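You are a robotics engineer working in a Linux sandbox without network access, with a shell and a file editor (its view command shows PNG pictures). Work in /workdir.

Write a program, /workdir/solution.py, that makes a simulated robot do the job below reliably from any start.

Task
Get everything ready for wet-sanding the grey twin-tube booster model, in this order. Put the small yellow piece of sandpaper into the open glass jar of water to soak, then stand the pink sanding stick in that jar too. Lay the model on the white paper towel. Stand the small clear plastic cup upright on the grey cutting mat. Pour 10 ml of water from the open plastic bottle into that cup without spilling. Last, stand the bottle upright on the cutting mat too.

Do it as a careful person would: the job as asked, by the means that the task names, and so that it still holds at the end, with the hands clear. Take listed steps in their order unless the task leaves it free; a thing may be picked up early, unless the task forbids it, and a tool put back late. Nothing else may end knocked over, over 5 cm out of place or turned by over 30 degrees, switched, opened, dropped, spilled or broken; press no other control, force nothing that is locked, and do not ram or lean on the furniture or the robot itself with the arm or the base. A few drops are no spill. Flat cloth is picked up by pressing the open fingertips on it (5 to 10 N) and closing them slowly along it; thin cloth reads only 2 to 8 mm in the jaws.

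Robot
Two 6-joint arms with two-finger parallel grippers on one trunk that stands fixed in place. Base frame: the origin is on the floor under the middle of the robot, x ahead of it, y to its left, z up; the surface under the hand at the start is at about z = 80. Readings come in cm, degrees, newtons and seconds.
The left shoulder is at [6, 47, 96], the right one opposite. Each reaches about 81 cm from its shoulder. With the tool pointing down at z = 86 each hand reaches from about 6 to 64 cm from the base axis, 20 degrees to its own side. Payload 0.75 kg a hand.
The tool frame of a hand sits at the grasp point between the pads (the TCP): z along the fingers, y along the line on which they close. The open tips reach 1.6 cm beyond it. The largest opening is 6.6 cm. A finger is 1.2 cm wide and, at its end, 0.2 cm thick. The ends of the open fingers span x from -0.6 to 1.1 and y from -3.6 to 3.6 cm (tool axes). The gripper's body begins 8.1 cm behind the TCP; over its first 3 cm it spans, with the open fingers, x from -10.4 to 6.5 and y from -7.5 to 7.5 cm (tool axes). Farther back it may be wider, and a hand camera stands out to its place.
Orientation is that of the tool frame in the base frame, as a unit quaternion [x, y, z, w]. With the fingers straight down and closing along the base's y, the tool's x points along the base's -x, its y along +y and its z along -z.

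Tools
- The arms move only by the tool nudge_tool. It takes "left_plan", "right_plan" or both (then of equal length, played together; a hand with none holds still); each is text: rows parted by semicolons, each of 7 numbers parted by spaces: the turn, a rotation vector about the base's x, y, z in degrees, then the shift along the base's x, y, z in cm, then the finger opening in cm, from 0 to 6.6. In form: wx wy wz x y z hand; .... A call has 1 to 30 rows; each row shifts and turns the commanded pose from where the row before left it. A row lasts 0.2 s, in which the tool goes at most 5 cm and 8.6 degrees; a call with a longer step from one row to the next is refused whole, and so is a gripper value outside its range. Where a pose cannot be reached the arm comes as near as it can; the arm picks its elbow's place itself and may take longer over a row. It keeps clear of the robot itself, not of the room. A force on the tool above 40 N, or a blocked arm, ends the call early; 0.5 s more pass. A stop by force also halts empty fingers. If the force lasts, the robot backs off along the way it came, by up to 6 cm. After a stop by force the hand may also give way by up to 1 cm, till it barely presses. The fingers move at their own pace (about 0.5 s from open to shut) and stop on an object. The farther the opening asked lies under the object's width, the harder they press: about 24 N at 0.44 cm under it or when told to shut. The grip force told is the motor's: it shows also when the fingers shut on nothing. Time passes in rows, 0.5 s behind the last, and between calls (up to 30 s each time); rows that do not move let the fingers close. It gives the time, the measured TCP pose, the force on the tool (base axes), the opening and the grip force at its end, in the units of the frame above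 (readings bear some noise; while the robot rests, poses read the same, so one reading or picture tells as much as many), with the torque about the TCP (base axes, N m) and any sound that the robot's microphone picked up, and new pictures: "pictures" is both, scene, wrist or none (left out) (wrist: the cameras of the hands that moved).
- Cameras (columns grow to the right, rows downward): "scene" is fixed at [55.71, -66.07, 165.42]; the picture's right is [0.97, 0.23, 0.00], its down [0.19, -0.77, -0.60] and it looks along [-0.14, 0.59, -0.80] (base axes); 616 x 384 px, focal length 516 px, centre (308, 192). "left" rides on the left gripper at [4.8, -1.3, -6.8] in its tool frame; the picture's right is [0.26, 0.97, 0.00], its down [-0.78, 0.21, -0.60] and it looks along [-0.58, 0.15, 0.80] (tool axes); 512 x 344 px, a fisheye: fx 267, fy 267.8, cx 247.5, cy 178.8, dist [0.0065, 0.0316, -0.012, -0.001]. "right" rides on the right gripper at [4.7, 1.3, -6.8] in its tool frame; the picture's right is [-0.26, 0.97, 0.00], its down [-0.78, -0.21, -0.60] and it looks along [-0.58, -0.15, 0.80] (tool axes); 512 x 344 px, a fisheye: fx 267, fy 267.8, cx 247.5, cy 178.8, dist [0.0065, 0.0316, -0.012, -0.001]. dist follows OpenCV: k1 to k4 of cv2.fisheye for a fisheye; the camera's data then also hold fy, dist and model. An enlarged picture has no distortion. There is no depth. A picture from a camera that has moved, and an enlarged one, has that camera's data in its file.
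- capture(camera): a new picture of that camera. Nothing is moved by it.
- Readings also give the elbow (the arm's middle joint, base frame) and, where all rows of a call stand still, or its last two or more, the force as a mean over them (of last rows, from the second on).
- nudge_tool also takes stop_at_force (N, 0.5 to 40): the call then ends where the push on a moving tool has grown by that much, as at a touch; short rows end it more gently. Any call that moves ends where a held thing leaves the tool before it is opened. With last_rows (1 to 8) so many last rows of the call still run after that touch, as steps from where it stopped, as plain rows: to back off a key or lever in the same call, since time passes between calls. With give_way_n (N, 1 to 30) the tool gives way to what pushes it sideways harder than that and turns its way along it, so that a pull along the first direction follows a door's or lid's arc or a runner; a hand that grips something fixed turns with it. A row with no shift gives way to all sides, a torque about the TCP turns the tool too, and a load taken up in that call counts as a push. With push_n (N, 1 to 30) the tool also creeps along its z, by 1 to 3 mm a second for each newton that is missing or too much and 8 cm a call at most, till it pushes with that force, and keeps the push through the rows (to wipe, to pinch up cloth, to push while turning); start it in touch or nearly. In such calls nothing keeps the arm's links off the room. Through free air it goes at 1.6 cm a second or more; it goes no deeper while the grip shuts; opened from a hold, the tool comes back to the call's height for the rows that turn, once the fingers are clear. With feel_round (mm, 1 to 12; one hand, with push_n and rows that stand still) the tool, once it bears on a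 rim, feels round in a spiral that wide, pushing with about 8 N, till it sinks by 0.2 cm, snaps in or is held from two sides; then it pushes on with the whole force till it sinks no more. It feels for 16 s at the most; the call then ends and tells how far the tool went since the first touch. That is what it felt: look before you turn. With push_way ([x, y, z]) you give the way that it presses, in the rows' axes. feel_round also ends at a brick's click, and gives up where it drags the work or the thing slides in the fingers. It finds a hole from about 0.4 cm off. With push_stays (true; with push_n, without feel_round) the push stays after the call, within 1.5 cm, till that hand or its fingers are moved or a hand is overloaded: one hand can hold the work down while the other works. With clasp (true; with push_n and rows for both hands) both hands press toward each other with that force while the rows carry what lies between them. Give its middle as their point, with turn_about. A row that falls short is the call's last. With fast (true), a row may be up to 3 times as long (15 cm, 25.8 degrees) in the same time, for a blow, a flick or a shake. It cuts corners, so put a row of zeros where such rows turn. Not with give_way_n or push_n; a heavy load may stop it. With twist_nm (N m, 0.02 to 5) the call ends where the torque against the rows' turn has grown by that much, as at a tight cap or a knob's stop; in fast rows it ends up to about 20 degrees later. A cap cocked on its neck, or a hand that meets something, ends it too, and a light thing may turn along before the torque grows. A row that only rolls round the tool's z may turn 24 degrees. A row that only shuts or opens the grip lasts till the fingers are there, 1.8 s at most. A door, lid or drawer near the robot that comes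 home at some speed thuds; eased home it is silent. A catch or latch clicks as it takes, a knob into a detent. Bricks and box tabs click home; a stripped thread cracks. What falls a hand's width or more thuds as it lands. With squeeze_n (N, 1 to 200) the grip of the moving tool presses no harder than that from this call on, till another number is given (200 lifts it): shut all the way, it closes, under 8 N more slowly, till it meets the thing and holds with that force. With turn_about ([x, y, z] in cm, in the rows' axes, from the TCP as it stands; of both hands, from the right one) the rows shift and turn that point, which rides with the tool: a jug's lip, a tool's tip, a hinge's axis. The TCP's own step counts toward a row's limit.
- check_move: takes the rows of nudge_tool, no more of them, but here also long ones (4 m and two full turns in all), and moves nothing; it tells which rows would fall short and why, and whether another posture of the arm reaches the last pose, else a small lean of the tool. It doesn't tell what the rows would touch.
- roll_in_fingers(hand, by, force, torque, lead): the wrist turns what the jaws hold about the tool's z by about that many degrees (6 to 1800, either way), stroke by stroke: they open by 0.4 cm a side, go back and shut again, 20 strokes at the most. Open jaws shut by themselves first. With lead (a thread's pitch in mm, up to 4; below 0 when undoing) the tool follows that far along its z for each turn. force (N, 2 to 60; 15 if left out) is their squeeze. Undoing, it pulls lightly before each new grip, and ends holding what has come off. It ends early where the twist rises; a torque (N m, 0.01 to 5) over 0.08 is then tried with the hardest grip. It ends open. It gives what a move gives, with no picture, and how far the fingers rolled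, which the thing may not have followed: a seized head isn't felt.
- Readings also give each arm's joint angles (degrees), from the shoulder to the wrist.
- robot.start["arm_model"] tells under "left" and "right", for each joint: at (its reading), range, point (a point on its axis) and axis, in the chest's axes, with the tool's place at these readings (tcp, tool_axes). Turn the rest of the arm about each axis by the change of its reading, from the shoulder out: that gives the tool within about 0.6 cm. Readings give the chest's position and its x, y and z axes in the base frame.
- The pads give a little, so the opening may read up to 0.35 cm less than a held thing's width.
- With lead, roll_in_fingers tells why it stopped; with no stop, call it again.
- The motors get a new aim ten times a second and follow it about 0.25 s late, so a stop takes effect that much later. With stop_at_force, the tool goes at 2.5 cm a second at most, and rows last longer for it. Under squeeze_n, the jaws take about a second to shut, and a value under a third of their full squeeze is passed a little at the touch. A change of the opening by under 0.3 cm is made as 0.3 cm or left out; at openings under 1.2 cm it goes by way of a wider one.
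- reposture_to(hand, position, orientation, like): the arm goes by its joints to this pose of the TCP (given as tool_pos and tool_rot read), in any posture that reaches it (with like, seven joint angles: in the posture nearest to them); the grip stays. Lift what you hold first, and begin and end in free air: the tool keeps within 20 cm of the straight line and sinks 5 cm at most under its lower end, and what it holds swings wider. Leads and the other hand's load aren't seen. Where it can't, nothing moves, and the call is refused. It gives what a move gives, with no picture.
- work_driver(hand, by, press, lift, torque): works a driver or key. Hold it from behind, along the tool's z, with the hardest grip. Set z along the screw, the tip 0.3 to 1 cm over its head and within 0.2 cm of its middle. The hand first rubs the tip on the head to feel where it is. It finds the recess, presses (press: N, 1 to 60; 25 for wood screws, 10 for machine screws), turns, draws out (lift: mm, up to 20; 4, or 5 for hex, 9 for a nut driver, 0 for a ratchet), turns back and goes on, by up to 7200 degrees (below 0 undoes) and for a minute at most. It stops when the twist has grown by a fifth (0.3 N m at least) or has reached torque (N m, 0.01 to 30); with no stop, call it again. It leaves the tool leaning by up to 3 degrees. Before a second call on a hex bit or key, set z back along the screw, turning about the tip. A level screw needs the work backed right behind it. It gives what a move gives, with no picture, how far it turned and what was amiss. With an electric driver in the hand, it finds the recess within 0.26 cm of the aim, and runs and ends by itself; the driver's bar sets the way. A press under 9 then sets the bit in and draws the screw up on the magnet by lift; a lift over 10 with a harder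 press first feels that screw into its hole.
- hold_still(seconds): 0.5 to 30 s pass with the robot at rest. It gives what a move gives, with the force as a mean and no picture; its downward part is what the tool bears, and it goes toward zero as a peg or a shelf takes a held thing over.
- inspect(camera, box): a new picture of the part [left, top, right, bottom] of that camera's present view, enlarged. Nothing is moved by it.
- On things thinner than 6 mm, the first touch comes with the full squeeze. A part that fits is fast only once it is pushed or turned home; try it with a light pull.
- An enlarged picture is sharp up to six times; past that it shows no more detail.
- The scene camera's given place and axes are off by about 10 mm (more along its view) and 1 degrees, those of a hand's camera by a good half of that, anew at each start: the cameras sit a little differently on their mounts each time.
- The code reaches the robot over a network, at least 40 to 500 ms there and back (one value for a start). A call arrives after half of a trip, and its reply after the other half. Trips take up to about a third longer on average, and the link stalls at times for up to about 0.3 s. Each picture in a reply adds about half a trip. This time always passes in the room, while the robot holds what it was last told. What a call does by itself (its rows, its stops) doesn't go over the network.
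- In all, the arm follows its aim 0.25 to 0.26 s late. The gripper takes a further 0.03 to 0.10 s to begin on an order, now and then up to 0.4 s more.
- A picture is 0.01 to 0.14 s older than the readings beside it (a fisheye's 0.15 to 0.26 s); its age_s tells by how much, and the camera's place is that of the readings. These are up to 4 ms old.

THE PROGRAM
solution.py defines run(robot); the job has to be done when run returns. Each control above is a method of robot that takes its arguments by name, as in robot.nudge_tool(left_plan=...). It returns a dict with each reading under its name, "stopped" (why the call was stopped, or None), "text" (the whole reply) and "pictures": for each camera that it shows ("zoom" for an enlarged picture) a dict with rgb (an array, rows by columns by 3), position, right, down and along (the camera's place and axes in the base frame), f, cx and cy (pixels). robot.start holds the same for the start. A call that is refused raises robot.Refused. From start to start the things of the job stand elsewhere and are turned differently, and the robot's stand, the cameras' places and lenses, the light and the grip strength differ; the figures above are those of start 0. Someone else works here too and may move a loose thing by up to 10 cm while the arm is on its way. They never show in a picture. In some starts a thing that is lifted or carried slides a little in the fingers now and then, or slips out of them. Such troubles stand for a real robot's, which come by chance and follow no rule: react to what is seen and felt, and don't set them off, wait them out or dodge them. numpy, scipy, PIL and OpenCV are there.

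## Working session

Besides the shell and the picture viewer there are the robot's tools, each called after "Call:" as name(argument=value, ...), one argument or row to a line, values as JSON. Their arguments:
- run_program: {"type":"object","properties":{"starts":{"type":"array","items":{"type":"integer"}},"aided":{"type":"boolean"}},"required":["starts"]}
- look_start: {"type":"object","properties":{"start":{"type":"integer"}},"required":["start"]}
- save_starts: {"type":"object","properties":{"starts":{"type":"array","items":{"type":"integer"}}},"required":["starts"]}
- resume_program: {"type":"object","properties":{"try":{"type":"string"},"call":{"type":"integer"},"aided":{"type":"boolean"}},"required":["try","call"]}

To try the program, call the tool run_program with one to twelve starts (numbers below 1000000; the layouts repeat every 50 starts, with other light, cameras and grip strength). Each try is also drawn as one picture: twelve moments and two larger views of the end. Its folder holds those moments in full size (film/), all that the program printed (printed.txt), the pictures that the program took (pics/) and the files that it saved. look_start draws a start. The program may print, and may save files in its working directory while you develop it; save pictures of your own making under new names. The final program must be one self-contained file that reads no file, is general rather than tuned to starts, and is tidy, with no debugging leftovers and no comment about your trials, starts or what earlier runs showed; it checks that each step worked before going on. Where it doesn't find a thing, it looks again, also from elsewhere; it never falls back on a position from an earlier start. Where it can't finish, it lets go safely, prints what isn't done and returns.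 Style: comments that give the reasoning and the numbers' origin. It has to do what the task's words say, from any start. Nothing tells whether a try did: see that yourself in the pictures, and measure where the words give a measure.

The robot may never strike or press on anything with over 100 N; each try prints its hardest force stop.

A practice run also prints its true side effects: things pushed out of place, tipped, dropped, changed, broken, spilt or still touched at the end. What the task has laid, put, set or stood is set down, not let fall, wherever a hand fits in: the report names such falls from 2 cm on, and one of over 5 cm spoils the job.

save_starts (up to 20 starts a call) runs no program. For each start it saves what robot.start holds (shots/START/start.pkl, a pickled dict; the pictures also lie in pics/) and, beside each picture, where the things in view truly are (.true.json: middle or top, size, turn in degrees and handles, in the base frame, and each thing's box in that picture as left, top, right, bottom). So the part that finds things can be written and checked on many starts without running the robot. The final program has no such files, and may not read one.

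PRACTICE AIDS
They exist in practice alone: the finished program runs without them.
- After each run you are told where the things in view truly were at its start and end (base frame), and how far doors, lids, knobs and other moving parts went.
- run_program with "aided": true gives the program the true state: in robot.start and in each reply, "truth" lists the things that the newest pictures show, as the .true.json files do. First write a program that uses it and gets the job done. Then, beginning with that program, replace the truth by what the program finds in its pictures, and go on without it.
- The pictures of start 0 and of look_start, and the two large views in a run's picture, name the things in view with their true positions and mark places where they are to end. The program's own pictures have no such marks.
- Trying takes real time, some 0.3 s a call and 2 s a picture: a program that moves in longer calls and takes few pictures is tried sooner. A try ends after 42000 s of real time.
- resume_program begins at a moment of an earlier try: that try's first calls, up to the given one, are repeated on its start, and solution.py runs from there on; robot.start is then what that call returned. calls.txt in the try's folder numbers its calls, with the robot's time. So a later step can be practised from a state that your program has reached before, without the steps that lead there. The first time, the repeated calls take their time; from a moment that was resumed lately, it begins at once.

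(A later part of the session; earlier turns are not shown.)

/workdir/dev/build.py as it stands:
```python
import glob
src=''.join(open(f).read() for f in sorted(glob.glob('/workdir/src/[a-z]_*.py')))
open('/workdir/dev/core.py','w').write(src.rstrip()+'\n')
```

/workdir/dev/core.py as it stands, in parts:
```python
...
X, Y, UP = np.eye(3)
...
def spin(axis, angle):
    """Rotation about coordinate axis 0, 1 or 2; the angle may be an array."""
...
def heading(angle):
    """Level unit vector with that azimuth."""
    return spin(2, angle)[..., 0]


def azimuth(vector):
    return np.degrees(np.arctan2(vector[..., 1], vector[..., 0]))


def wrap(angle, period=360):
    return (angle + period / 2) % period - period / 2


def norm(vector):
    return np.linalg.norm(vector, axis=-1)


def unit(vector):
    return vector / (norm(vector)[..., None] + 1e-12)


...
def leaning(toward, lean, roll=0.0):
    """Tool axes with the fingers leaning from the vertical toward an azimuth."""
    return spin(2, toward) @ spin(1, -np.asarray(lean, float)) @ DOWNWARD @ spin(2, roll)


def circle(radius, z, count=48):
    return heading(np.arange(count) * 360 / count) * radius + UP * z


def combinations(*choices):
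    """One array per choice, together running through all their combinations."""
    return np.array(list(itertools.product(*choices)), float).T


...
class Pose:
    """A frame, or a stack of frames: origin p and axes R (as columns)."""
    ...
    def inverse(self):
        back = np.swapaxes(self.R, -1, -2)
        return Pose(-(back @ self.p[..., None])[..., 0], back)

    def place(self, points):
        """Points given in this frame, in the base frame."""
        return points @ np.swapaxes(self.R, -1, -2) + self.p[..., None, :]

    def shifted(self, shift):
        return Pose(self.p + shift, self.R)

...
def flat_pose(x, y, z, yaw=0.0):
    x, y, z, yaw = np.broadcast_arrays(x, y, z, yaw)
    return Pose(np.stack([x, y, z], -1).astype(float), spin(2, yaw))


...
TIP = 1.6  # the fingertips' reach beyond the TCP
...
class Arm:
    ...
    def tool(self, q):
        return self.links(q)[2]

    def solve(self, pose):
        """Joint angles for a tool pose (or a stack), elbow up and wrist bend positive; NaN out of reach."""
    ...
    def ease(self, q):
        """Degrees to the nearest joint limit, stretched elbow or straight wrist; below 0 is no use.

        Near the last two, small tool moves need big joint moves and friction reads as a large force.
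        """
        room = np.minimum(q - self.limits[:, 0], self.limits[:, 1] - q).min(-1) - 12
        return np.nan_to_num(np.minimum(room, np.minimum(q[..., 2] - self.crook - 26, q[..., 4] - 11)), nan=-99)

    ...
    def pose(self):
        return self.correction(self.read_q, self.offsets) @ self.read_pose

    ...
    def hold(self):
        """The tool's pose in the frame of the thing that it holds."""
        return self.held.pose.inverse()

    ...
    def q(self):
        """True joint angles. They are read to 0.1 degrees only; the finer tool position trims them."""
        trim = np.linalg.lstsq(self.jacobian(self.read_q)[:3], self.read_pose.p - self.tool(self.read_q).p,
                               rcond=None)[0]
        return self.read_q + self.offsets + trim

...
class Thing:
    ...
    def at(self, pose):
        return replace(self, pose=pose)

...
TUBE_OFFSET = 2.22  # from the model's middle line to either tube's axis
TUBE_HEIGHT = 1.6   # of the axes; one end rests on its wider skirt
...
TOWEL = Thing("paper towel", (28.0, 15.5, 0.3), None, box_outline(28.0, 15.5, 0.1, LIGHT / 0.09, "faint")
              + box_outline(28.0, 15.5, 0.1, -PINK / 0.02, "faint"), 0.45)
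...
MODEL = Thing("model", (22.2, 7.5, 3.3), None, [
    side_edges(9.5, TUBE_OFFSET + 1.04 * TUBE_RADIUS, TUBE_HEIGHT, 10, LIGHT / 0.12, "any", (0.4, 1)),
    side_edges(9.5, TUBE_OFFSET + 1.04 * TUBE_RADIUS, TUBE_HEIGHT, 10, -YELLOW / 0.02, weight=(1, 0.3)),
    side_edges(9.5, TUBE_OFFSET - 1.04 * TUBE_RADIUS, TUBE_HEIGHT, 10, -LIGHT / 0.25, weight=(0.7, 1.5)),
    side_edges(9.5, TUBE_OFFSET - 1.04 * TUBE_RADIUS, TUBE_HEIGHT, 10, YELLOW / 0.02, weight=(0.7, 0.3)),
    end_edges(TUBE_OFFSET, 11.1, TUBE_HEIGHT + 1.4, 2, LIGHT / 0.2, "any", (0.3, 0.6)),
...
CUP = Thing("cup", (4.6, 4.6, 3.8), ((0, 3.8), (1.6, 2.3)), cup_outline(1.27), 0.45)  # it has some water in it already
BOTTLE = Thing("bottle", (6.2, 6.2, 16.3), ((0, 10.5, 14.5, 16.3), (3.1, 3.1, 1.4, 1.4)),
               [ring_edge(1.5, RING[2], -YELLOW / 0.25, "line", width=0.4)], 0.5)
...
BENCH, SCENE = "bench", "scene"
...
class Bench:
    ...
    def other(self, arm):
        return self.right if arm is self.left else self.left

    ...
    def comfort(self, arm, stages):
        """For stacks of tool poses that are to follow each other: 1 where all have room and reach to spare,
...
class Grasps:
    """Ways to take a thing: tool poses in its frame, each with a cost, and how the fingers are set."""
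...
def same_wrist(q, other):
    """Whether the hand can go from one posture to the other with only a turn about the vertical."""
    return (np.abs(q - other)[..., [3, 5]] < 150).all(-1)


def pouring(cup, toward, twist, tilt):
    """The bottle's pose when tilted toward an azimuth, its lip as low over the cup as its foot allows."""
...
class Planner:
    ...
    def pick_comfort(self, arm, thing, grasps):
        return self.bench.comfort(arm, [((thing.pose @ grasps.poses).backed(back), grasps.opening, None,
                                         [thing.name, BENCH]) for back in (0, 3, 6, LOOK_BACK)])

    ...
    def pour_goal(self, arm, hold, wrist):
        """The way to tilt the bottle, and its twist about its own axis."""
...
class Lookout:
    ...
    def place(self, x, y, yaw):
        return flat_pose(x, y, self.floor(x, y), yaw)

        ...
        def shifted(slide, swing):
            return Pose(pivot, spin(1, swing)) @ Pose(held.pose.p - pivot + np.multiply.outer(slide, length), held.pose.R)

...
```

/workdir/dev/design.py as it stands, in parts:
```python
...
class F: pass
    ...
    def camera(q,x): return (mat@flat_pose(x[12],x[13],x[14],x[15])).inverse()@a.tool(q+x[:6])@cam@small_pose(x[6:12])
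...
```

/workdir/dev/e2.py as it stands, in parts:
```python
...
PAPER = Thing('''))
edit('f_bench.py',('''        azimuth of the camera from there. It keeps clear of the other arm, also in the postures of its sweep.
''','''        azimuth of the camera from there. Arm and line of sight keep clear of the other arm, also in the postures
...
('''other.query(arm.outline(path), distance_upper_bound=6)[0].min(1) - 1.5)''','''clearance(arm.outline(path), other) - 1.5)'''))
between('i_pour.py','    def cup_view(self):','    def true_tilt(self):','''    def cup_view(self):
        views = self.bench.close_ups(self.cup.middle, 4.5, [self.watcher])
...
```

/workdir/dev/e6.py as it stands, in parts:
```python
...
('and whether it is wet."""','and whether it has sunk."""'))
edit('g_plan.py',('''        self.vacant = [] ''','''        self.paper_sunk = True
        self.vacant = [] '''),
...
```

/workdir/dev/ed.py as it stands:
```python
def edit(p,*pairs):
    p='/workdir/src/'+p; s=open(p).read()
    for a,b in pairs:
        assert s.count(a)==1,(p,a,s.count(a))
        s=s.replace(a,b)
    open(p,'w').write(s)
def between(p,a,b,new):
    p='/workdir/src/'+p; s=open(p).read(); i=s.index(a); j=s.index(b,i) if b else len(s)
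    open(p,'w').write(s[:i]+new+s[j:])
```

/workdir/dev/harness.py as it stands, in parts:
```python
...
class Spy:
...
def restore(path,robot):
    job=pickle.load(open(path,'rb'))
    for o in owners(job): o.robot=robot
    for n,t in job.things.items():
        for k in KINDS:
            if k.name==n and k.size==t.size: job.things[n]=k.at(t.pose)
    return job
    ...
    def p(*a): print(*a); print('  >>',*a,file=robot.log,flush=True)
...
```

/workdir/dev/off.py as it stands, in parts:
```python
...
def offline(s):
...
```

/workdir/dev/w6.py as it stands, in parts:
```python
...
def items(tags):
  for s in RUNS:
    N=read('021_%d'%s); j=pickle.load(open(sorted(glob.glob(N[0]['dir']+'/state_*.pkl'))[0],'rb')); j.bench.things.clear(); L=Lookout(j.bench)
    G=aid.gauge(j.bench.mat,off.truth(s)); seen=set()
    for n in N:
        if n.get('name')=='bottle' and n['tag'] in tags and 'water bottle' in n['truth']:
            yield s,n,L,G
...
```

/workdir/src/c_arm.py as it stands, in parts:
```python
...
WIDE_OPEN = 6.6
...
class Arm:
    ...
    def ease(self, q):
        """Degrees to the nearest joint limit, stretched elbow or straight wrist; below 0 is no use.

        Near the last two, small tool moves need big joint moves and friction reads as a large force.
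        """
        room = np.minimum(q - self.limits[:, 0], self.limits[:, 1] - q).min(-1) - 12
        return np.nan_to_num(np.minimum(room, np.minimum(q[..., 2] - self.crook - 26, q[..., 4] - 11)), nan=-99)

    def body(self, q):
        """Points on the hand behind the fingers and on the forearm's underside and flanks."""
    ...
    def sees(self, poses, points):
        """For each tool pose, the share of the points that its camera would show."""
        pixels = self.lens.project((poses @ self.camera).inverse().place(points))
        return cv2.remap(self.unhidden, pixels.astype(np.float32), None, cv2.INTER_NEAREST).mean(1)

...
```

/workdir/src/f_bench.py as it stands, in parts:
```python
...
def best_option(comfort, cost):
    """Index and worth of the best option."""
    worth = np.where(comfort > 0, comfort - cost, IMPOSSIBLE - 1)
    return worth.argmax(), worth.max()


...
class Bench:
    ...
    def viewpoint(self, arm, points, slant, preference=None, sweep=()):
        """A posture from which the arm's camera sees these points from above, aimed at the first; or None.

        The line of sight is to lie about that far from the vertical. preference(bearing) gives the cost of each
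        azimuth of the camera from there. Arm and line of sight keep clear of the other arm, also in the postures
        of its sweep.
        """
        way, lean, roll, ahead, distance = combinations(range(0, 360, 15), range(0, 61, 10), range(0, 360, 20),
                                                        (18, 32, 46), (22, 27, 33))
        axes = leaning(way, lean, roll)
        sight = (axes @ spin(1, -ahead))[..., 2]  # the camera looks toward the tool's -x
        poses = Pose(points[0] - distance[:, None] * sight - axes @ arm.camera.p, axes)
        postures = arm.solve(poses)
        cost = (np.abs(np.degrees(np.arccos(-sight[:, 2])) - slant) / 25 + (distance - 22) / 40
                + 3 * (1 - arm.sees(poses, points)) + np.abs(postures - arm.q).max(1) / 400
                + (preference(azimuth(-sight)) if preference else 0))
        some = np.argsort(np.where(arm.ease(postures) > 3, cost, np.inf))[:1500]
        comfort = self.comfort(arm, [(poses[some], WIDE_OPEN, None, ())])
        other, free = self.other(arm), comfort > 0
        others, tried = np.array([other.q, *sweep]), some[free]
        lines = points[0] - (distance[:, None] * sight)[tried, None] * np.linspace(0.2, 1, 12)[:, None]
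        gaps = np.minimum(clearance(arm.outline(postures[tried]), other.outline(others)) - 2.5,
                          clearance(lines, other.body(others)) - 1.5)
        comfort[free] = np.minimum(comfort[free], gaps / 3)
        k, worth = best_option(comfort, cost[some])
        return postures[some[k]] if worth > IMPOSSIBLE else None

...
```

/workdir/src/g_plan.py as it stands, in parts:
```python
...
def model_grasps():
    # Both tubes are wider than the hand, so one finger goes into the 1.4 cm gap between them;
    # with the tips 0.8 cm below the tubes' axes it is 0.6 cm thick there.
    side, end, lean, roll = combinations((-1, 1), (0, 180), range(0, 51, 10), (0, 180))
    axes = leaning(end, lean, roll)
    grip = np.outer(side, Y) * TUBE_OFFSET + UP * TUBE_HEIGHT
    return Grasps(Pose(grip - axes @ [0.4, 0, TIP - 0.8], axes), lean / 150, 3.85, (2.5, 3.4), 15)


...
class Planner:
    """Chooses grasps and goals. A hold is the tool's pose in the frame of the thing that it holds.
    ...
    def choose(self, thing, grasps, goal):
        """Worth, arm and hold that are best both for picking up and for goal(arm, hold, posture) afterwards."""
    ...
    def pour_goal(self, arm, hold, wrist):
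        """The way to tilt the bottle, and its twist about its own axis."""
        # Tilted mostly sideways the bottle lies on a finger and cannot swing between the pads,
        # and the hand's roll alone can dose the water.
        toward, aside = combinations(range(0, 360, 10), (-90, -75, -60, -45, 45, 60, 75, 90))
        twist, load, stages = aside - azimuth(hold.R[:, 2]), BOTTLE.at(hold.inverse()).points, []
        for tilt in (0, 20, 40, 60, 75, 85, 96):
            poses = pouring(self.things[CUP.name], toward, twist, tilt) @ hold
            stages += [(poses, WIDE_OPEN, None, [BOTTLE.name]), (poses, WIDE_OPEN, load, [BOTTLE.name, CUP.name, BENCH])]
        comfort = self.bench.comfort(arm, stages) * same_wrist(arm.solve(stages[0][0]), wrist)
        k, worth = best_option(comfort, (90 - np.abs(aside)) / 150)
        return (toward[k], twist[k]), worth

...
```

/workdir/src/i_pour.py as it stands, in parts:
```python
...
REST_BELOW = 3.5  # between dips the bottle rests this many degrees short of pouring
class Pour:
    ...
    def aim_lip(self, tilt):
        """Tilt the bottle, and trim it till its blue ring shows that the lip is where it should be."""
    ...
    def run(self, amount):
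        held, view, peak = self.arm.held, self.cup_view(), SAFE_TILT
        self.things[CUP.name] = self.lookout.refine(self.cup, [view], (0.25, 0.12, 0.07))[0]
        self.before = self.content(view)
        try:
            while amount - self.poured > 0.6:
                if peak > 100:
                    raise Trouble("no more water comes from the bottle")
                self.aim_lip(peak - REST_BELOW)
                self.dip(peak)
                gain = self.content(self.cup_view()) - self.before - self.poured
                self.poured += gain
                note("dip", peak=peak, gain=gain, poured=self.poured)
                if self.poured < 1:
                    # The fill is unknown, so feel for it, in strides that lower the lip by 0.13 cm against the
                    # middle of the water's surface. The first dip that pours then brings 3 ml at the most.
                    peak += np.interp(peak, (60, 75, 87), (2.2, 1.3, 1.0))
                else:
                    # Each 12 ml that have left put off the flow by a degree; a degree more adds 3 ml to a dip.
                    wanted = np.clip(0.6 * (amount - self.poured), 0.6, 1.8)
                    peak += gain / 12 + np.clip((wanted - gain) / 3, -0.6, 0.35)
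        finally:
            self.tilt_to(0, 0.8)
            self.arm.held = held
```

```bash
cd /workdir/dev; cat > z1.py <<'E'
from off import *
import harness
class R: pass
job=harness.restore('/workdir/runs/032_start69/state_126.pkl',None)
b=job.bench; P=job.planner; a=b.right
print(a.lengths,a.crook,a.limits)
t=b.things['model']=MODEL.at(flat_pose(65.7,-8.2,80.2,51))
for off in (0,2,4,6,8):
    side, end, lean, roll = combinations((-1, 1), (0, 180), range(0, 71, 10), (0, 180))
    axes = leaning(end, lean, roll)
    grip = np.outer(side, Y) * TUBE_OFFSET + UP * TUBE_HEIGHT-off*heading(end)
    g=Grasps(Pose(grip - axes @ [0.4, 0, TIP - 0.8], axes), lean / 150, 3.85, (2.5, 3.4), 15)
    c=P.pick_comfort(a,t,g); q=a.solve(t.pose@g.poses)
    print('off',off)
    for k in np.flatnonzero(np.isfinite(q).all(1)): print('  ',side[k],end[k],lean[k],roll[k],q[k].round(),'ease %.0f'%a.ease(q[k]),'c %.2f'%c[k]) if off in(0,4) else None
    print('  best',c.max())
E
python3 z1.py
```

```text
[30.58 30.   19.97] 11.2289378797831 [[-175.  175.]
 [-104.   70.]
 [   2.  178.]
 [-175.  175.]
 [-105.  126.]
 [-175.  175.]]
off 0
   -1.0 0.0 40.0 0.0 [ 27.  68.  29.  21.  47. -33.] ease -10 c -0.99
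   -1.0 0.0 40.0 180.0 [ 27.  65.  35.  22.  44. 145.] ease -7 c -0.75
   -1.0 0.0 50.0 0.0 [ 26.  61.  48.  41.  30. -53.] ease -3 c -0.29
   -1.0 0.0 50.0 180.0 [ 26.  60.  51.  43.  28. 124.] ease -2 c -0.22
   -1.0 0.0 60.0 0.0 [ 25.  59.  58.  77.  23. -89.] ease -1 c -0.12
   -1.0 0.0 60.0 180.0 [25. 59. 59. 80. 23. 87.] ease -1 c -0.12
   -1.0 0.0 70.0 0.0 [  24.   60.   63.  113.   27. -125.] ease -2 c -0.22
   -1.0 0.0 70.0 180.0 [ 24.  61.  64. 114.  28.  53.] ease -3 c -0.27
   1.0 0.0 30.0 180.0 [ 32.  71.  19.  11.  61. 158.] ease -18 c -1.79
   1.0 0.0 40.0 0.0 [ 31.  61.  44.  20.  39. -31.] ease -3 c -0.28
   1.0 0.0 40.0 180.0 [ 31.  59.  47.  22.  37. 147.] ease -1 c -0.14
   1.0 0.0 50.0 0.0 [ 30.  56.  58.  42.  24. -54.] ease 2 c -0.78
   1.0 0.0 50.0 180.0 [ 30.  56.  60.  46.  23. 123.] ease 2 c -0.59
   1.0 0.0 60.0 0.0 [  29.   55.   66.   88.   19. -100.] ease 3 c -0.83
   1.0 0.0 60.0 180.0 [29. 56. 67. 93. 19. 76.] ease 2 c -2.05
   1.0 0.0 70.0 0.0 [  29.   57.   70.  126.   26. -137.] ease 1 c -1.04
   1.0 0.0 70.0 180.0 [ 29.  57.  71. 127.  27.  42.] ease 1 c -3.43
  best -0.11920139012912898
off 2
  best 0.3620185450675123
off 4
   -1.0 0.0 30.0 0.0 [ 27.  62.  37.  15.  54. -30.] ease -4 c -0.40
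   -1.0 0.0 30.0 180.0 [ 26.  60.  42.  15.  51. 149.] ease -2 c -0.19
   -1.0 0.0 40.0 0.0 [ 25.  55.  55.  28.  36. -43.] ease 3 c 0.29
   -1.0 0.0 40.0 180.0 [ 25.  54.  58.  30.  34. 135.] ease 4 c 0.38
   -1.0 0.0 50.0 0.0 [ 24.  52.  66.  55.  25. -70.] ease 6 c 0.57
   -1.0 0.0 50.0 180.0 [ 24.  52.  68.  58.  24. 107.] ease 6 c -0.59
   -1.0 0.0 60.0 0.0 [  23.   52.   73.   94.   24. -109.] ease 6 c -0.10
   -1.0 0.0 60.0 180.0 [23. 52. 74. 97. 24. 67.] ease 6 c -2.05
   -1.0 0.0 70.0 0.0 [  22.   54.   77.  122.   32. -137.] ease 4 c -1.04
   -1.0 0.0 70.0 180.0 [ 22.  55.  77. 123.  33.  42.] ease 3 c -3.43
   1.0 0.0 20.0 0.0 [ 32.  73.  13.   7.  75. -20.] ease -24 c -2.41
   1.0 0.0 20.0 180.0 [ 32.  65.  29.   7.  67. 159.] ease -8 c -0.81
   1.0 0.0 30.0 0.0 [ 31.  56.  49.  14.  47. -27.] ease 2 c 0.18
   1.0 0.0 30.0 180.0 [ 31.  55.  53.  14.  45. 152.] ease 3 c 0.33
   1.0 0.0 40.0 0.0 [ 30.  51.  63.  27.  31. -41.] ease 7 c 0.71
   1.0 0.0 40.0 180.0 [ 29.  50.  66.  29.  29. 137.] ease 8 c 0.78
   1.0 0.0 50.0 0.0 [ 29.  49.  73.  59.  20. -73.] ease 9 c 0.62
   1.0 0.0 50.0 180.0 [ 28.  49.  75.  63.  19. 103.] ease 8 c -0.59
   1.0 0.0 60.0 0.0 [  28.   49.   80.  107.   21. -120.] ease 9 c -0.10
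   1.0 0.0 60.0 180.0 [ 28.  49.  81. 110.  22.  56.] ease 9 c -2.05
   1.0 0.0 70.0 0.0 [  27.   51.   83.  133.   31. -146.] ease 7 c -1.04
   1.0 0.0 70.0 180.0 [ 27.  52.  84. 134.  32.  33.] ease 6 c -3.43
  best 0.7766032647223895
off 6
  best 1.0
off 8
  best 1.0
```

```bash
cd /workdir; grep -h -B1 "cm from where it was taken" runs/*/log.txt | grep -E "track" | sed -E 's/ +# track //' | awk '{print}' | cut -c1-170 | sort | uniq | head -60; grep -l "cm from where it was taken" runs/*/printed.txt | wc -l; ls runs | wc -l
```

```text
name=bottle thing=[ 60.12 -15.35  80.27] stayed=[ 59.68 -15.87  80.2 ]/0.04 moved=[ 61.84 -15.65  80.2 ]/0.84
name=bottle thing=[38.68  3.39 80.  ] stayed=[38.16  3.69 80.  ]/0.04 moved=[38.53  5.09 80.  ]/0.77
name=bottle thing=[42.2  -4.91 80.  ] stayed=[42.2  -4.91 80.  ]/0.00 moved=[42.42 -3.71 80.  ]/0.81
name=bottle thing=[43.86 22.62 80.  ] stayed=[44.16 23.37 80.  ]/0.03 moved=[44.08 12.12 80.  ]/0.80
name=bottle thing=[44.08 12.15 80.  ] stayed=[44.15 11.93 80.  ]/0.63 moved=[43.86 22.62 80.  ]/0.86
name=bottle thing=[56.41 -2.77 80.09] stayed=[57.45 -2.98 80.2 ]/0.15 moved=[54.68 -2.42 80.2 ]/0.95
name=jar thing=[33.85 -2.5  80.  ] stayed=[33.18 -1.38 80.  ]/0.10 moved=[36.86 -1.51 80.  ]/0.63
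name=model thing=[ 58.05 -13.83  80.  ]46 stayed=[ 57.69 -14.2   80.2 ]44/0.23 moved=[ 56.76 -12.89  80.2 ]50/0.59
name=model thing=[ 60.54 -15.52  80.  ]54 stayed=[ 60.45 -16.2   80.2 ]53/0.23 moved=[ 57.16 -14.21  80.2 ]47/0.56
name=model thing=[59.73 -9.57 80.2 ]53 stayed=[59.82 -8.81 80.2 ]52/0.47 moved=[65.73 -8.39 80.2 ]51/0.87
name=paper towel thing=[ 63.33 -15.46  80.2 ]-9 stayed=[ 63.63 -15.97  80.2 ]-10/0.33 moved=[ 74.3  -15.65  80.2 ]-90/0.92
name=paper towel thing=[54.34 -4.88 80.  ]64 stayed=[53.82 -5.18 80.  ]67/0.29 moved=[ 63.33 -15.46  80.2 ]-9/0.60
name=sandpaper thing=[ 32.56 -17.11  80.  ]-123 stayed=[ 33.89 -16.66  80.  ]-99/0.43 moved=[ 34.51 -17.02  80.  ]-126/0.98
10
98
```

```bash
cd /workdir/dev; cp -r ../src old/src_032b; python3 - <<'E'
from ed import edit, between
edit('c_arm.py',("""        Near the last two, small tool moves need big joint moves and friction reads as a large force.
        \"\"\"
        room = np.minimum(q - self.limits[:, 0], self.limits[:, 1] - q).min(-1) - 12
""","""        Near the last two, small tool moves need big joint moves and friction reads as a large force.
        A limit does no harm till it is met, so the way to it counts half, less 5 degrees for leads and trims.
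        \"\"\"
        read = q - self.offsets
        room = (np.minimum(read - self.limits[:, 0], self.limits[:, 1] - read).min(-1) - 5) / 2
"""))
E
python3 build.py; cat > z2.py <<'E'
from off import *
import harness
job=harness.restore('/workdir/runs/032_start72/state_229.pkl',None)
b=job.bench; P=job.planner; a=b.right; w=b.left
cup=b.things['cup']; print(cup.pose.p,b.mat.p, w.offsets, norm((cup.pose.p-w.shoulder)[:2]))
way, lean, roll, ahead, distance = combinations(range(0, 360, 15), range(0, 91, 10), range(0, 360, 20), (18, 32, 46,60), (22, 27, 33,38))
axes = leaning(way, lean, roll)
sight = (axes @ spin(1, -ahead))[..., 2]
pts=cup.pose.place(np.vstack([circle(0, 2, 6), circle(2.6, 3.8, 12)]))
poses = Pose(pts[0] - distance[:, None] * sight - axes @ w.camera.p, axes)
q=w.solve(poses); e=w.ease(q); ok=np.flatnonzero(e>3); sl=np.degrees(np.arccos(-sight[:,2])); se=w.sees(poses[ok],pts)
c=b.comfort(w,[(poses[ok],WIDE_OPEN,None,())])
for k in np.argsort(sl[ok])[:40]:
    i=ok[k]; print(way[i],lean[i],roll[i],ahead[i],distance[i],'slant %.0f bearing %.0f ease %.0f sees %.2f c %.2f'%(sl[i],azimuth(-sight[i]),e[i],se[k],c[k]),q[i].round(),poses.p[i].round())
E
python3 z2.py
```

```text
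[ 59.07 -11.18  80.2 ] [ 72.04 -19.8   80.23] [ 1.25 -0.68  0.33 -3.51  1.29  1.03] 78.74991715921976
300.0 80.0 180.0 60.0 33.0 slant 20 bearing 120 ease 6 sees 1.00 c 0.58 [-43.  41.  56. -79.  17. -98.] [ 55.  -7. 107.]
300.0 80.0 180.0 60.0 38.0 slant 20 bearing 120 ease 8 sees 1.00 c 0.78 [ -43.   36.   56.  -65.   19. -113.] [ 54.  -6. 112.]
300.0 80.0 180.0 60.0 27.0 slant 20 bearing 120 ease 5 sees 1.00 c 0.49 [-44.  49.  52. -93.  16. -84.] [ 56.  -9. 102.]
330.0 80.0 180.0 60.0 33.0 slant 20 bearing 150 ease 9 sees 1.00 c 0.87 [-57.  47.  46.  73.  28. 104.] [ 54. -10. 107.]
330.0 80.0 180.0 60.0 27.0 slant 20 bearing 150 ease 4 sees 1.00 c 0.44 [-56.  55.  42.  80.  26.  96.] [ 55. -11. 102.]
300.0 80.0 180.0 60.0 22.0 slant 20 bearing 120 ease 4 sees 1.00 c 0.35 [-44.  57.  46. -99.  16. -78.] [ 57. -10.  97.]
330.0 80.0 180.0 60.0 38.0 slant 20 bearing 150 ease 9 sees 1.00 c 0.90 [-58.  42.  46.  66.  30. 112.] [ 52.  -9. 112.]
285.0 60.0 200.0 46.0 33.0 slant 21 bearing 148 ease 4 sees 1.00 c 0.40 [ -44.   45.   41.  -39.   45. -114.] [ 50.  -8. 105.]
285.0 60.0 200.0 46.0 38.0 slant 21 bearing 148 ease 3 sees 1.00 c 0.33 [ -44.   40.   41.  -36.   49. -118.] [ 49.  -7. 110.]
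300.0 60.0 200.0 46.0 27.0 slant 21 bearing 163 ease 4 sees 1.00 c 0.39 [ -49.   50.   41.  -19.   30. -138.] [ 52. -11. 100.]
300.0 60.0 200.0 46.0 33.0 slant 21 bearing 163 ease 5 sees 1.00 c 0.51 [ -50.   44.   42.  -15.   35. -143.] [ 50. -10. 105.]
300.0 50.0 200.0 32.0 38.0 slant 22 bearing 149 ease 5 sees 1.00 c 0.53 [ -49.   37.   43.  -11.   52. -146.] [ 48.  -5. 109.]
300.0 50.0 200.0 32.0 33.0 slant 22 bearing 149 ease 7 sees 1.00 c 0.71 [ -48.   41.   44.  -13.   46. -143.] [ 50.  -6. 105.]
300.0 50.0 200.0 32.0 27.0 slant 22 bearing 149 ease 5 sees 1.00 c 0.53 [ -47.   47.   43.  -15.   42. -141.] [52. -7. 99.]
300.0 40.0 200.0 18.0 33.0 slant 24 bearing 135 ease 4 sees 1.00 c 0.42 [ -45.   40.   41.  -11.   60. -143.] [ 50.  -2. 104.]
285.0 70.0 180.0 46.0 27.0 slant 24 bearing 105 ease 7 sees 1.00 c 0.67 [ -37.   51.   45.  -66.   39. -105.] [ 56.  -5. 100.]
315.0 70.0 180.0 46.0 38.0 slant 24 bearing 135 ease 5 sees 1.00 c 0.51 [-51.  28.  67.  20.  16. 159.] [ 51.  -5. 110.]
285.0 70.0 180.0 46.0 33.0 slant 24 bearing 105 ease 10 sees 1.00 c 1.00 [ -36.   44.   49.  -62.   42. -110.] [ 56.  -3. 106.]
300.0 70.0 180.0 46.0 38.0 slant 24 bearing 120 ease 13 sees 1.00 c 1.00 [ -42.   30.   65.  -47.   24. -129.] [ 53.  -3. 110.]
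285.0 70.0 180.0 46.0 38.0 slant 24 bearing 105 ease 11 sees 1.00 c 1.00 [ -34.   39.   49.  -59.   46. -115.] [ 55.  -1. 110.]
330.0 70.0 180.0 46.0 38.0 slant 24 bearing 150 ease 15 sees 1.00 c 1.00 [-59.  35.  56.  54.  34. 121.] [ 49.  -7. 110.]
330.0 70.0 180.0 46.0 33.0 slant 24 bearing 150 ease 12 sees 1.00 c 1.00 [-58.  40.  55.  59.  31. 115.] [ 51.  -8. 106.]
330.0 70.0 180.0 46.0 27.0 slant 24 bearing 150 ease 8 sees 1.00 c 0.80 [-57.  48.  51.  64.  28. 110.] [ 53.  -9. 100.]
300.0 70.0 180.0 46.0 22.0 slant 24 bearing 120 ease 5 sees 1.00 c 0.52 [ -44.   51.   54.  -70.   16. -106.] [56. -8. 96.]
300.0 70.0 180.0 46.0 27.0 slant 24 bearing 120 ease 6 sees 1.00 c 0.59 [ -43.   43.   60.  -64.   17. -111.] [ 55.  -6. 100.]
300.0 70.0 180.0 46.0 33.0 slant 24 bearing 120 ease 9 sees 1.00 c 0.92 [ -43.   35.   64.  -55.   20. -121.] [ 54.  -4. 106.]
330.0 70.0 180.0 46.0 22.0 slant 24 bearing 150 ease 4 sees 1.00 c 0.40 [-56.  56.  44.  65.  27. 108.] [ 55. -10.  96.]
285.0 80.0 200.0 60.0 33.0 slant 27 bearing 145 ease 14 sees 1.00 c 1.00 [-44.  37.  67. -94.  31. -59.] [ 49.  -8. 105.]
270.0 80.0 200.0 60.0 27.0 slant 27 bearing 130 ease 5 sees 1.00 c 0.52 [-37.  54.  46. -85.  52. -65.] [ 51.  -7. 100.]
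270.0 80.0 200.0 60.0 33.0 slant 27 bearing 130 ease 10 sees 1.00 c 1.00 [-37.  43.  56. -84.  52. -66.] [ 50.  -5. 105.]
315.0 80.0 200.0 60.0 38.0 slant 27 bearing 175 ease 6 sees 1.00 c 0.57 [-61.  39.  55.  68.  17. 130.] [ 46. -14. 110.]
285.0 80.0 200.0 60.0 22.0 slant 27 bearing 145 ease 4 sees 1.00 c 0.42 [-43.  56.  51. -98.  32. -54.] [ 53. -11.  96.]
285.0 80.0 200.0 60.0 27.0 slant 27 bearing 145 ease 9 sees 1.00 c 0.88 [-43.  47.  60. -98.  31. -54.] [ 51. -10. 100.]
285.0 80.0 200.0 60.0 38.0 slant 27 bearing 145 ease 17 sees 1.00 c 1.00 [-44.  30.  71. -88.  30. -66.] [ 47.  -7. 110.]
270.0 80.0 200.0 60.0 38.0 slant 27 bearing 130 ease 14 sees 1.00 c 1.00 [-36.  36.  60. -82.  53. -70.] [ 48.  -4. 110.]
300.0 80.0 160.0 60.0 33.0 slant 27 bearing 80 ease 4 sees 1.00 c 0.42 [ -35.   50.   41.  -70.   26. -127.] [ 62.  -3. 106.]
330.0 80.0 160.0 60.0 22.0 slant 27 bearing 110 ease 4 sees 1.00 c 0.36 [-51.  56.  48. 101.  21.  55.] [59. -7. 97.]
345.0 80.0 160.0 60.0 27.0 slant 27 bearing 125 ease 6 sees 1.00 c 0.59 [-56.  53.  47.  86.  40.  67.] [ 57.  -5. 101.]
345.0 80.0 160.0 60.0 38.0 slant 27 bearing 125 ease 15 sees 1.00 c 1.00 [-56.  35.  60.  81.  41.  73.] [ 54.  -1. 111.]
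330.0 80.0 160.0 60.0 27.0 slant 27 bearing 110 ease 9 sees 1.00 c 0.85 [-50.  47.  57. 101.  20.  55.] [ 59.  -5. 101.]
```

```bash
cd /workdir/dev; cat > z3.py <<'E'
from off import *
import harness, nv, glob
for s in (70,72,73,74,76,78,81,84):
    st=sorted(glob.glob(f'/workdir/runs/032_start{s}/state_*.pkl'))[4]
    job=harness.restore(st,None)
    b=job.bench; P=job.planner
    ns=nv.read(f'032_{s}'); n=[n for n in ns if n['tag']=='held' and n['name']=='bottle'][0]; side=[n for n in ns if n['tag']=='width' and n['name']=='bottle'][0]['side']
    a=getattr(b,side); w=b.other(a); hold=n['thing'].pose.inverse()@n['tool']; wrist=a.solve(n['tool']); del b.things['bottle']
    toward, aside = combinations(range(0, 360, 10), (-90, -75, -60, -45, 45, 60, 75, 90))
    twist, load, stages = aside - azimuth(hold.R[:, 2]), BOTTLE.at(hold.inverse()).points, []
    for tilt in (0, 20, 40, 60, 75, 85, 96):
        poses = pouring(b.things[CUP.name], toward, twist, tilt) @ hold
        stages += [(poses, WIDE_OPEN, None, [BOTTLE.name]), (poses, WIDE_OPEN, load, [BOTTLE.name, CUP.name, BENCH])]
    c = b.comfort(a, stages); sw= same_wrist(a.solve(stages[0][0]), wrist)
    to=azimuth(w.shoulder-b.things['cup'].pose.p)
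    print(s,side,'watcher at %.0f'%to,'lean %.0f'%np.degrees(np.arccos(-hold.R[2,2])), 'wrist',wrist.round())
    for sg in (-1,1):
        k=np.flatnonzero((aside*sg>0)&(c>0)); k=k[np.argsort(-(c-(90-abs(aside))/150)[k])][:7]
        print('   ',' '.join('%.0f/%.0f:%.2f%s'%(wrap(toward[i]),aside[i],c[i],'' if sw[i] else 'X') for i in k))
E
python3 z3.py
```

```text
70 left watcher at -135 lean 72 wrist [-21.  27. 112. -64.  88. 141.]
    30/-45:0.96X 40/-45:0.75X 0/-60:0.62 10/-75:0.34 20/-75:0.34 0/-75:0.34 -10/-60:0.34
    -120/45:0.92 -110/45:0.77 -80/60:0.53X -130/45:0.47 -100/75:0.18X -90/75:0.18X -80/75:0.18X
72 right watcher at 132 lean 72 wrist [  65.   38.   89. -123.   29.  135.]
    130/-45:0.23X
    -50/45:0.89 -60/45:0.41 -40/45:0.37
73 right watcher at 130 lean 65 wrist [  62.   33.   95.  109.   27. -125.]
    120/-45:1.00 80/-60:0.86X 70/-60:0.72X 110/-45:0.81 130/-45:0.72 60/-45:0.50X 70/-75:0.15X
    -40/45:0.84X -30/45:0.63X -60/45:0.57X -50/45:0.41X -20/75:0.13
74 right watcher at 133 lean 72 wrist [  66.   41.   83. -118.   27.  129.]
    120/-45:1.00X 110/-45:0.83X 130/-45:0.62X 60/-60:0.08
    -50/45:0.39 -40/45:0.22 -60/45:0.00
76 right watcher at 134 lean 65 wrist [  45.   43.   74.   85.   32. -101.]
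    120/-45:0.19 110/-45:0.18
    -50/45:0.19X
78 right watcher at 130 lean 72 wrist [  74.   41.   85. -111.   34.  127.]
    130/-45:0.13X 140/-45:0.08X
    -40/45:0.53 -50/45:0.43 -60/45:0.20
81 left watcher at -143 lean 72 wrist [ -56.   24.  115.  104.   54. -138.]
    
    
84 right watcher at 134 lean 72 wrist [  48.   34.   96.  119.   35. -135.]
    110/-45:0.95 120/-45:0.81 130/-45:0.25 100/-45:0.19
    -50/45:0.37X
```

```bash
cd /workdir/dev; python3 - <<'E'
from ed import edit, between
edit('f_bench.py',("""combinations(range(0, 360, 15), range(0, 61, 10), range(0, 360, 20),
                                                        (18, 32, 46), (22, 27, 33))""","""combinations(range(0, 360, 15), range(0, 81, 10), range(0, 360, 20),
                                                        (18, 32, 46), (22, 27, 33))"""))
E
python3 build.py; cat > z4.py <<'E'
from off import *
import harness, nv, glob, time
for s in (72,74,78,73,70):
    st=sorted(glob.glob(f'/workdir/runs/032_start{s}/state_*.pkl'))[4]
    job=harness.restore(st,None)
    b=job.bench; P=job.planner
    ns=nv.read(f'032_{s}'); n=[n for n in ns if n['tag']=='held' and n['name']=='bottle'][0]; side=[n for n in ns if n['tag']=='width' and n['name']=='bottle'][0]['side']
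    a=getattr(b,side); w=b.other(a); hold=n['thing'].pose.inverse()@n['tool']; wrist=a.solve(n['tool']); del b.things['bottle']
    (toward,twist),worth=P.pour_goal(a,hold,wrist); cup=b.things['cup']; a.held=BOTTLE.at(hold.inverse())
    post=lambda t:a.solve(pouring(cup,toward,twist,t)@hold)
    a.read_q=post(0.)-a.offsets; a.read_pose=a.tool(a.read_q)
    shoulder = pouring(cup, toward, twist, np.array([70, 85])).place(circle(2.2, 12, 6))
    wanted = np.vstack([cup.pose.place(np.vstack([circle(0, 2, 6), circle(2.6, 3.8, 12)])), *shoulder])
    for side_,sl in ((95,25),(110,25),(110,15)):
        t0=time.time()
        q=b.viewpoint(w,wanted,sl,lambda bearing: np.maximum(np.abs(wrap(bearing - toward)) - side_, 0) / 20,post(np.arange(0,97,12)))
        cam=w.tool(q)@w.camera; d=cam.p-wanted[0]
        print(s,'toward',toward,'allow',side_,'bearing off %.0f slant %.0f d %.0f lean %.0f'%(wrap(azimuth(d)-toward),np.degrees(np.arccos(unit(d)[2])),norm(d),np.degrees(np.arccos(-w.tool(q).R[2,2]))),'%.1fs'%(time.time()-t0))
E
python3 z4.py
```

```text
Traceback (most recent call last):
  File "/workdir/dev/z4.py", line 16, in <module>
    q=b.viewpoint(w,wanted,sl,lambda bearing: np.maximum(np.abs(wrap(bearing - toward)) - side_, 0) / 20,post(np.arange(0,97,12)))
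  File "/workdir/dev/core.py", line 1024, in viewpoint
    + 3 * (1 - arm.sees(poses, points)) + np.abs(postures - arm.q).max(1) / 400
               ~~~~~~~~^^^^^^^^^^^^^^^
  File "/workdir/dev/core.py", line 473, in sees
    return cv2.remap(self.unhidden, pixels.astype(np.float32), None, cv2.INTER_NEAREST).mean(1)
           ~~~~~~~~~^^^^^^^^^^^^^^^^^^^^^^^^^^^^^^^^^^^^^^^^^^^^^^^^^^^^^^^^^^^^^^^^^^^
cv2.error: OpenCV(4.12.0) /io/opencv/modules/imgproc/src/imgwarp.cpp:1713: error: (-215:Assertion failed) dst.cols < SHRT_MAX && dst.rows < SHRT_MAX && src.cols < SHRT_MAX && src.rows < SHRT_MAX in function 'remap'
```

```bash
cd /workdir/dev; python3 - <<'E'
from ed import edit, between
between('f_bench.py',"        postures = arm.solve(poses)\n        cost = (np.abs(np.degrees","        comfort = self.comfort(arm, [(poses[some]","""        reached = arm.ease(arm.solve(poses)) > 3
        poses, sight, distance = poses[reached], sight[reached], distance[reached]
        if not reached.any():
            return None
        postures = arm.solve(poses)
        cost = (np.abs(np.degrees(np.arccos(-sight[:, 2])) - slant) / 25 + (distance - 22) / 40
                + 3 * (1 - arm.sees(poses, points)) + np.abs(postures - arm.q).max(1) / 400
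                + (preference(azimuth(-sight)) if preference else 0))
        some = np.argsort(cost)[:1500]
""")
E
cat ed.py; python3 build.py; sed -n '/def viewpoint/,/keeping clear/p' ../src/f_bench.py; python3 z4.py
```

```text
def edit(p,*pairs):
    p='/workdir/src/'+p; s=open(p).read()
    for a,b in pairs:
        assert s.count(a)==1,(p,a,s.count(a))
        s=s.replace(a,b)
    open(p,'w').write(s)
def between(p,a,b,new):
    p='/workdir/src/'+p; s=open(p).read(); i=s.index(a); j=s.index(b,i) if b else len(s)
    open(p,'w').write(s[:i]+new+s[j:])
    def viewpoint(self, arm, points, slant, preference=None, sweep=()):
        """A posture from which the arm's camera sees these points from above, aimed at the first; or None.

        The line of sight is to lie about that far from the vertical. preference(bearing) gives the cost of each
        azimuth of the camera from there. Arm and line of sight keep clear of the other arm, also in the postures
        of its sweep.
        """
        way, lean, roll, ahead, distance = combinations(range(0, 360, 15), range(0, 81, 10), range(0, 360, 20),
                                                        (18, 32, 46), (22, 27, 33))
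        axes = leaning(way, lean, roll)
        sight = (axes @ spin(1, -ahead))[..., 2]  # the camera looks toward the tool's -x
        poses = Pose(points[0] - distance[:, None] * sight - axes @ arm.camera.p, axes)
        reached = arm.ease(arm.solve(poses)) > 3
        poses, sight, distance = poses[reached], sight[reached], distance[reached]
        if not reached.any():
            return None
        postures = arm.solve(poses)
        cost = (np.abs(np.degrees(np.arccos(-sight[:, 2])) - slant) / 25 + (distance - 22) / 40
                + 3 * (1 - arm.sees(poses, points)) + np.abs(postures - arm.q).max(1) / 400
                + (preference(azimuth(-sight)) if preference else 0))
        some = np.argsort(cost)[:1500]
        comfort = self.comfort(arm, [(poses[some], WIDE_OPEN, None, ())])
        other, free = self.other(arm), comfort > 0
        others, tried = np.array([other.q, *sweep]), some[free]
        lines = points[0] - (distance[:, None] * sight)[tried, None] * np.linspace(0.2, 1, 12)[:, None]
        gaps = np.minimum(clearance(arm.outline(postures[tried]), other.outline(others)) - 2.5,
                          clearance(lines, other.body(others)) - 1.5)
        comfort[free] = np.minimum(comfort[free], gaps / 3)
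        k, worth = best_option(comfort, cost[some])
        return postures[some[k]] if worth > IMPOSSIBLE else None

    # -- keeping clear
72 toward 310.0 allow 95 bearing off 125 slant 41 d 33 lean 70 1.1s
72 toward 310.0 allow 110 bearing off 125 slant 41 d 33 lean 70 1.0s
72 toward 310.0 allow 110 bearing off 125 slant 41 d 33 lean 70 1.0s
74 toward 310.0 allow 95 bearing off 110 slant 41 d 27 lean 70 1.0s
74 toward 310.0 allow 110 bearing off 110 slant 41 d 27 lean 70 1.1s
74 toward 310.0 allow 110 bearing off 110 slant 41 d 27 lean 70 1.1s
78 toward 320.0 allow 95 bearing off 115 slant 29 d 33 lean 70 1.0s
78 toward 320.0 allow 110 bearing off 115 slant 29 d 33 lean 70 1.0s
78 toward 320.0 allow 110 bearing off 115 slant 29 d 33 lean 70 1.1s
73 toward 120.0 allow 95 bearing off -39 slant 30 d 27 lean 50 0.8s
73 toward 120.0 allow 110 bearing off -39 slant 30 d 27 lean 50 0.7s
73 toward 120.0 allow 110 bearing off -39 slant 30 d 27 lean 50 0.8s
70 toward 240.0 allow 95 bearing off 30 slant 28 d 27 lean 60 0.8s
70 toward 240.0 allow 110 bearing off 30 slant 28 d 27 lean 60 0.8s
70 toward 240.0 allow 110 bearing off 30 slant 24 d 27 lean 70 0.8s
```

```bash
cd /workdir/dev; cat > y5.py <<'E'
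from nv import *
for run in sys.argv[1].split(','):
    ns=read(run); o=[]; rest=None; tt=0
    for n in ns:
        if n['tag']=='ring': tt=n['tilt']
        if n['tag']=='level': r=n['tilt']
        if n['tag']=='dip':
            if n['poured']>0.3 or n['gain']>.3: o.append('%s%.2f(%.1f):%.1f'%('*' if r!=rest else '',n['peak']-(n['poured']-n['gain'])/12,n['peak']-tt,n['gain']))
            rest=r
    print(run,' '.join(o[-10:]))
E
python3 y5.py $(for s in 70 71 73 74 75 76 78 80 81 84; do echo -n 032_$s,; done | sed 's/,$//')
```

```text
032_70 *54.41(3.7):0.5 *86.58(3.6):1.1 86.81(3.6):-0.1 87.81(4.7):3.7 87.21(4.1):0.5 87.56(4.7):2.0 87.48(4.6):1.2 87.42(4.8):2.1
032_71 *52.22(3.9):0.3 *56.59(3.6):0.2 *58.77(3.7):0.1 85.54(4.2):0.4 *86.55(3.7):2.6 *86.28(4.1):1.3 86.45(4.2):2.1 86.34(4.7):0.3 86.69(5.1):3.4
032_73 70.56(4.8):0.3 *88.64(3.6):2.5 *88.42(4.1):1.4 88.55(4.7):1.4 88.67(4.6):1.4 88.81(4.8):2.2 88.42(4.8):0.3 88.59(5.0):0.7 88.57(5.1):1.0
032_74 *58.80(3.2):0.3 67.02(5.2):0.0 *72.04(3.5):0.0 *86.57(3.5):0.3 87.56(4.4):2.3 87.38(4.5):1.3 87.56(4.5):1.3 87.73(4.9):0.7 *88.08(3.6):3.9
032_75 *86.59(3.4):2.4 86.40(3.3):1.7 86.44(3.4):2.1 86.34(3.5):1.7 86.23(3.2):0.6 86.39(3.8):1.5
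032_76 *82.28(3.6):0.4 83.36(4.8):0.0 *92.56(3.7):0.7 93.50(4.2):1.4 93.62(4.5):0.9 93.92(4.8):2.2 93.78(4.9):1.1 94.02(5.2):2.4 93.42(4.8):1.3
032_78 *88.63(3.8):0.5 89.59(4.5):2.2 89.45(4.3):0.2 89.80(4.7):1.9 89.78(4.9):2.0 89.70(4.8):-0.1 90.05(5.1):0.7 *90.40(3.6):5.4
032_80 85.08(3.4):-0.0 86.13(4.3):0.0 86.48(5.1):0.1 *86.83(3.4):-0.2 87.85(4.0):0.0 *88.85(3.5):3.0 *88.43(4.3):0.9 88.72(4.4):2.0 88.67(4.5):0.9 88.83(5.1):1.9
032_81 *90.56(3.5):0.2 91.55(4.4):-0.0 *92.55(3.5):0.1 93.55(4.3):0.4 *94.51(3.7):3.2 *94.03(4.3):0.7 94.38(4.9):0.7 94.73(5.3):1.5 94.83(5.5):1.9 94.39(5.2):1.3
032_84 *68.85(3.6):0.4 *88.60(3.8):1.9 88.58(3.2):2.8 88.25(3.4):0.7 88.60(4.0):2.0 88.52(3.8):0.3 88.87(4.3):0.8 88.95(4.2):0.7 88.93(4.6):2.4
```

```bash
cd /workdir/dev; python3 - <<'E'
from ed import edit, between
edit('f_bench.py',("""        cost = (np.abs(np.degrees(np.arccos(-sight[:, 2])) - slant) / 25 + (distance - 22) / 40
                + 3 * (1 - arm.sees(poses, points)) + np.abs(postures - arm.q).max(1) / 400
                + (preference(azimuth(-sight)) if preference else 0))
""","""        askew = np.abs(np.degrees(np.arccos(-sight[:, 2])) - slant) / 25
        cost = (askew + askew ** 4 + (distance - 22) / 40 + 3 * (1 - arm.sees(poses, points))
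                + np.abs(postures - arm.q).max(1) / 400 + (preference(azimuth(-sight)) if preference else 0))
"""))
edit('g_plan.py',("""        k, worth = best_option(comfort, (90 - np.abs(aside)) / 150)
""","""        # The other hand sees best into the cup if the bottle is tilted toward it.
        away = np.abs(wrap(toward - azimuth(self.bench.other(arm).shoulder - self.things[CUP.name].pose.p))) / 180
        k, worth = best_option(np.minimum(comfort, 1 - 0.65 * away), (90 - np.abs(aside)) / 150)
"""),
("""    side, end, lean, roll = combinations((-1, 1), (0, 180), range(0, 51, 10), (0, 180))
    axes = leaning(end, lean, roll)
    grip = np.outer(side, Y) * TUBE_OFFSET + UP * TUBE_HEIGHT
    return Grasps(Pose(grip - axes @ [0.4, 0, TIP - 0.8], axes), lean / 150, 3.85, (2.5, 3.4), 15)
""","""    # If it lies far off, the hand takes it nearer one end or comes a little from the side.
    side, end, lean, roll, offset, aside = combinations((-1, 1), (0, 180), range(0, 51, 10), (0, 180), (0, 3), (0, 15))
    axes = spin(0, -side * aside) @ leaning(end, lean, roll)
    grip = np.outer(side, Y) * TUBE_OFFSET + UP * TUBE_HEIGHT - offset[:, None] * heading(end)
    return Grasps(Pose(grip - axes @ [0.4, 0, TIP - 0.8], axes), lean / 150 + offset / 5 + aside / 20,
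                  3.85, (2.5, 3.4), 15)
"""))
edit('i_pour.py',("while amount - self.poured > 0.6:","while amount - self.poured > 0.7:"),
("""                self.aim_lip(peak - REST_BELOW)
""","""                # A dip brings more from a deeper rest, so that stays as it is once water has come.
                self.aim_lip(peak - REST_BELOW if self.poured < 1 else self.tilt)
"""),("np.clip(0.6 * (amount - self.poured), 0.6, 1.8)","np.clip(0.5 * (amount - self.poured), 0.5, 1.8)"))
E
python3 build.py; cat > z5.py <<'E'
from off import *
import sys
rng=np.random.default_rng(0); res=[]
G=model_grasps(); side, end, lean, roll, offset, aside = combinations((-1, 1), (0, 180), range(0, 51, 10), (0, 180), (0, 3), (0, 15))
print(G.poses.R[aside>0][0].round(2),side[aside>0][0])
for s in range(0,35,2):
    b=offline(s); P=Planner(b); b.things[TOWEL.name]=b.towel; t=b.things['model']; o=''
    del b.things['sandpaper'],b.things['sanding stick']
    for k in range(8):
        d=heading(rng.uniform(0,360))*rng.uniform(5,10)*(k>0); m=t.at(t.pose.shifted(d))
        if min(x.distance(m.points).min() for n,x in b.things.items() if n!='model')<1: continue
        b.things['model']=m
        w,a,h=P.choose(m,G,P.model_goal)
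        if a is None: o+=' FAIL(%.0f,%.0f,%.0f d%.0f)'%(*m.pose.p[:2],azimuth(m.pose.R[:,0]),norm((m.pose.p-b.right.shoulder)[:2])); continue
        i=np.argmin(norm(G.poses.p-h.p)+norm((G.poses.R-h.R).reshape(-1,9)))
        o+=' %s%d/%d/%d:%.1f'%(a.side[0],lean[i],offset[i],aside[i],w)
    print(s,o,flush=True)
E
time python3 z5.py
```

```text
[[-1.    0.    0.  ]
 [ 0.    0.97  0.26]
 [ 0.    0.26 -0.97]] -1.0
0  r40/0/0:0.6 r40/0/0:0.1 r30/0/0:0.6 r30/0/0:0.6 r40/0/0:0.6 r30/0/0:0.8
2  r40/0/0:0.6 r40/0/0:0.3 r40/0/0:0.1 r40/3/0:-0.7
4  r30/0/0:0.6 r10/0/0:0.8 r40/0/0:0.4 r40/0/0:0.4
6  r30/0/0:0.8 r30/0/0:0.8 r30/0/0:0.6 r30/0/0:0.8 r30/0/0:0.5 r40/0/0:0.0
8  r30/0/0:0.5 r40/3/0:-0.5 r40/0/0:0.1
10  r40/0/0:0.6 r30/0/0:0.8 r40/3/0:-0.6 r40/0/0:-0.0 r40/3/0:-0.6 r40/3/0:-0.6
12  r40/0/0:0.6 r40/0/0:0.3 r30/0/0:0.8 r30/0/0:0.7 r40/0/0:0.3 r40/3/0:-0.6 r20/0/0:0.8
14  r40/0/0:0.6 r30/0/0:0.8 r40/0/0:0.3 r40/0/0:0.6 r40/0/0:0.6 r40/0/0:-0.0 r40/0/0:0.3 r40/0/0:0.4
16  r40/0/0:0.6 r30/0/0:0.6 r40/0/0:0.2 r30/0/0:0.6 r40/0/0:0.1 r40/0/0:0.6
18  r40/0/0:0.5 r40/3/0:-0.7 r40/0/0:-0.1 r40/3/0:-0.6 r40/0/0:0.3 r40/0/0:0.5
20  r40/0/0:0.6 r20/0/0:0.9 r30/0/0:0.8 r40/0/0:0.2 r40/0/0:0.4 r40/0/0:0.5 r40/0/0:0.6 r40/0/0:0.3
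22  r30/0/0:0.3 r40/3/0:-0.6 r40/0/0:0.2 r50/3/0:-0.7 r40/0/0:0.5 r40/3/0:-0.5
24  r40/0/0:0.6 r40/0/0:-0.1 r40/3/0:-0.5 r40/0/0:-0.1 r40/0/0:0.5 r40/0/0:0.2
26  r40/0/0:0.4 r40/3/0:-0.5 r50/3/0:-0.9 r50/3/0:-0.7 r40/0/0:0.1 r40/3/0:-0.5 r40/0/0:0.0 r40/3/0:-0.5
28  r30/0/0:0.8 r40/0/0:0.0 r40/0/0:-0.1
30  r40/0/0:0.2 r40/0/0:0.6 r40/0/0:0.5 r50/3/15:-1.6 r50/3/0:-0.7
32  r40/0/0:0.6 r30/0/0:0.7 r30/0/0:0.7 r30/0/0:0.5 r30/0/0:0.8 r30/0/0:0.6 r20/0/0:0.9
34  r40/0/0:0.4 r40/0/0:0.3 r40/0/0:0.3 r40/3/15:-1.4 r40/0/0:-0.2 r40/0/0:0.1 r40/0/0:0.2
real	0m7.609s
user	0m7.444s
sys	0m0.263s
```

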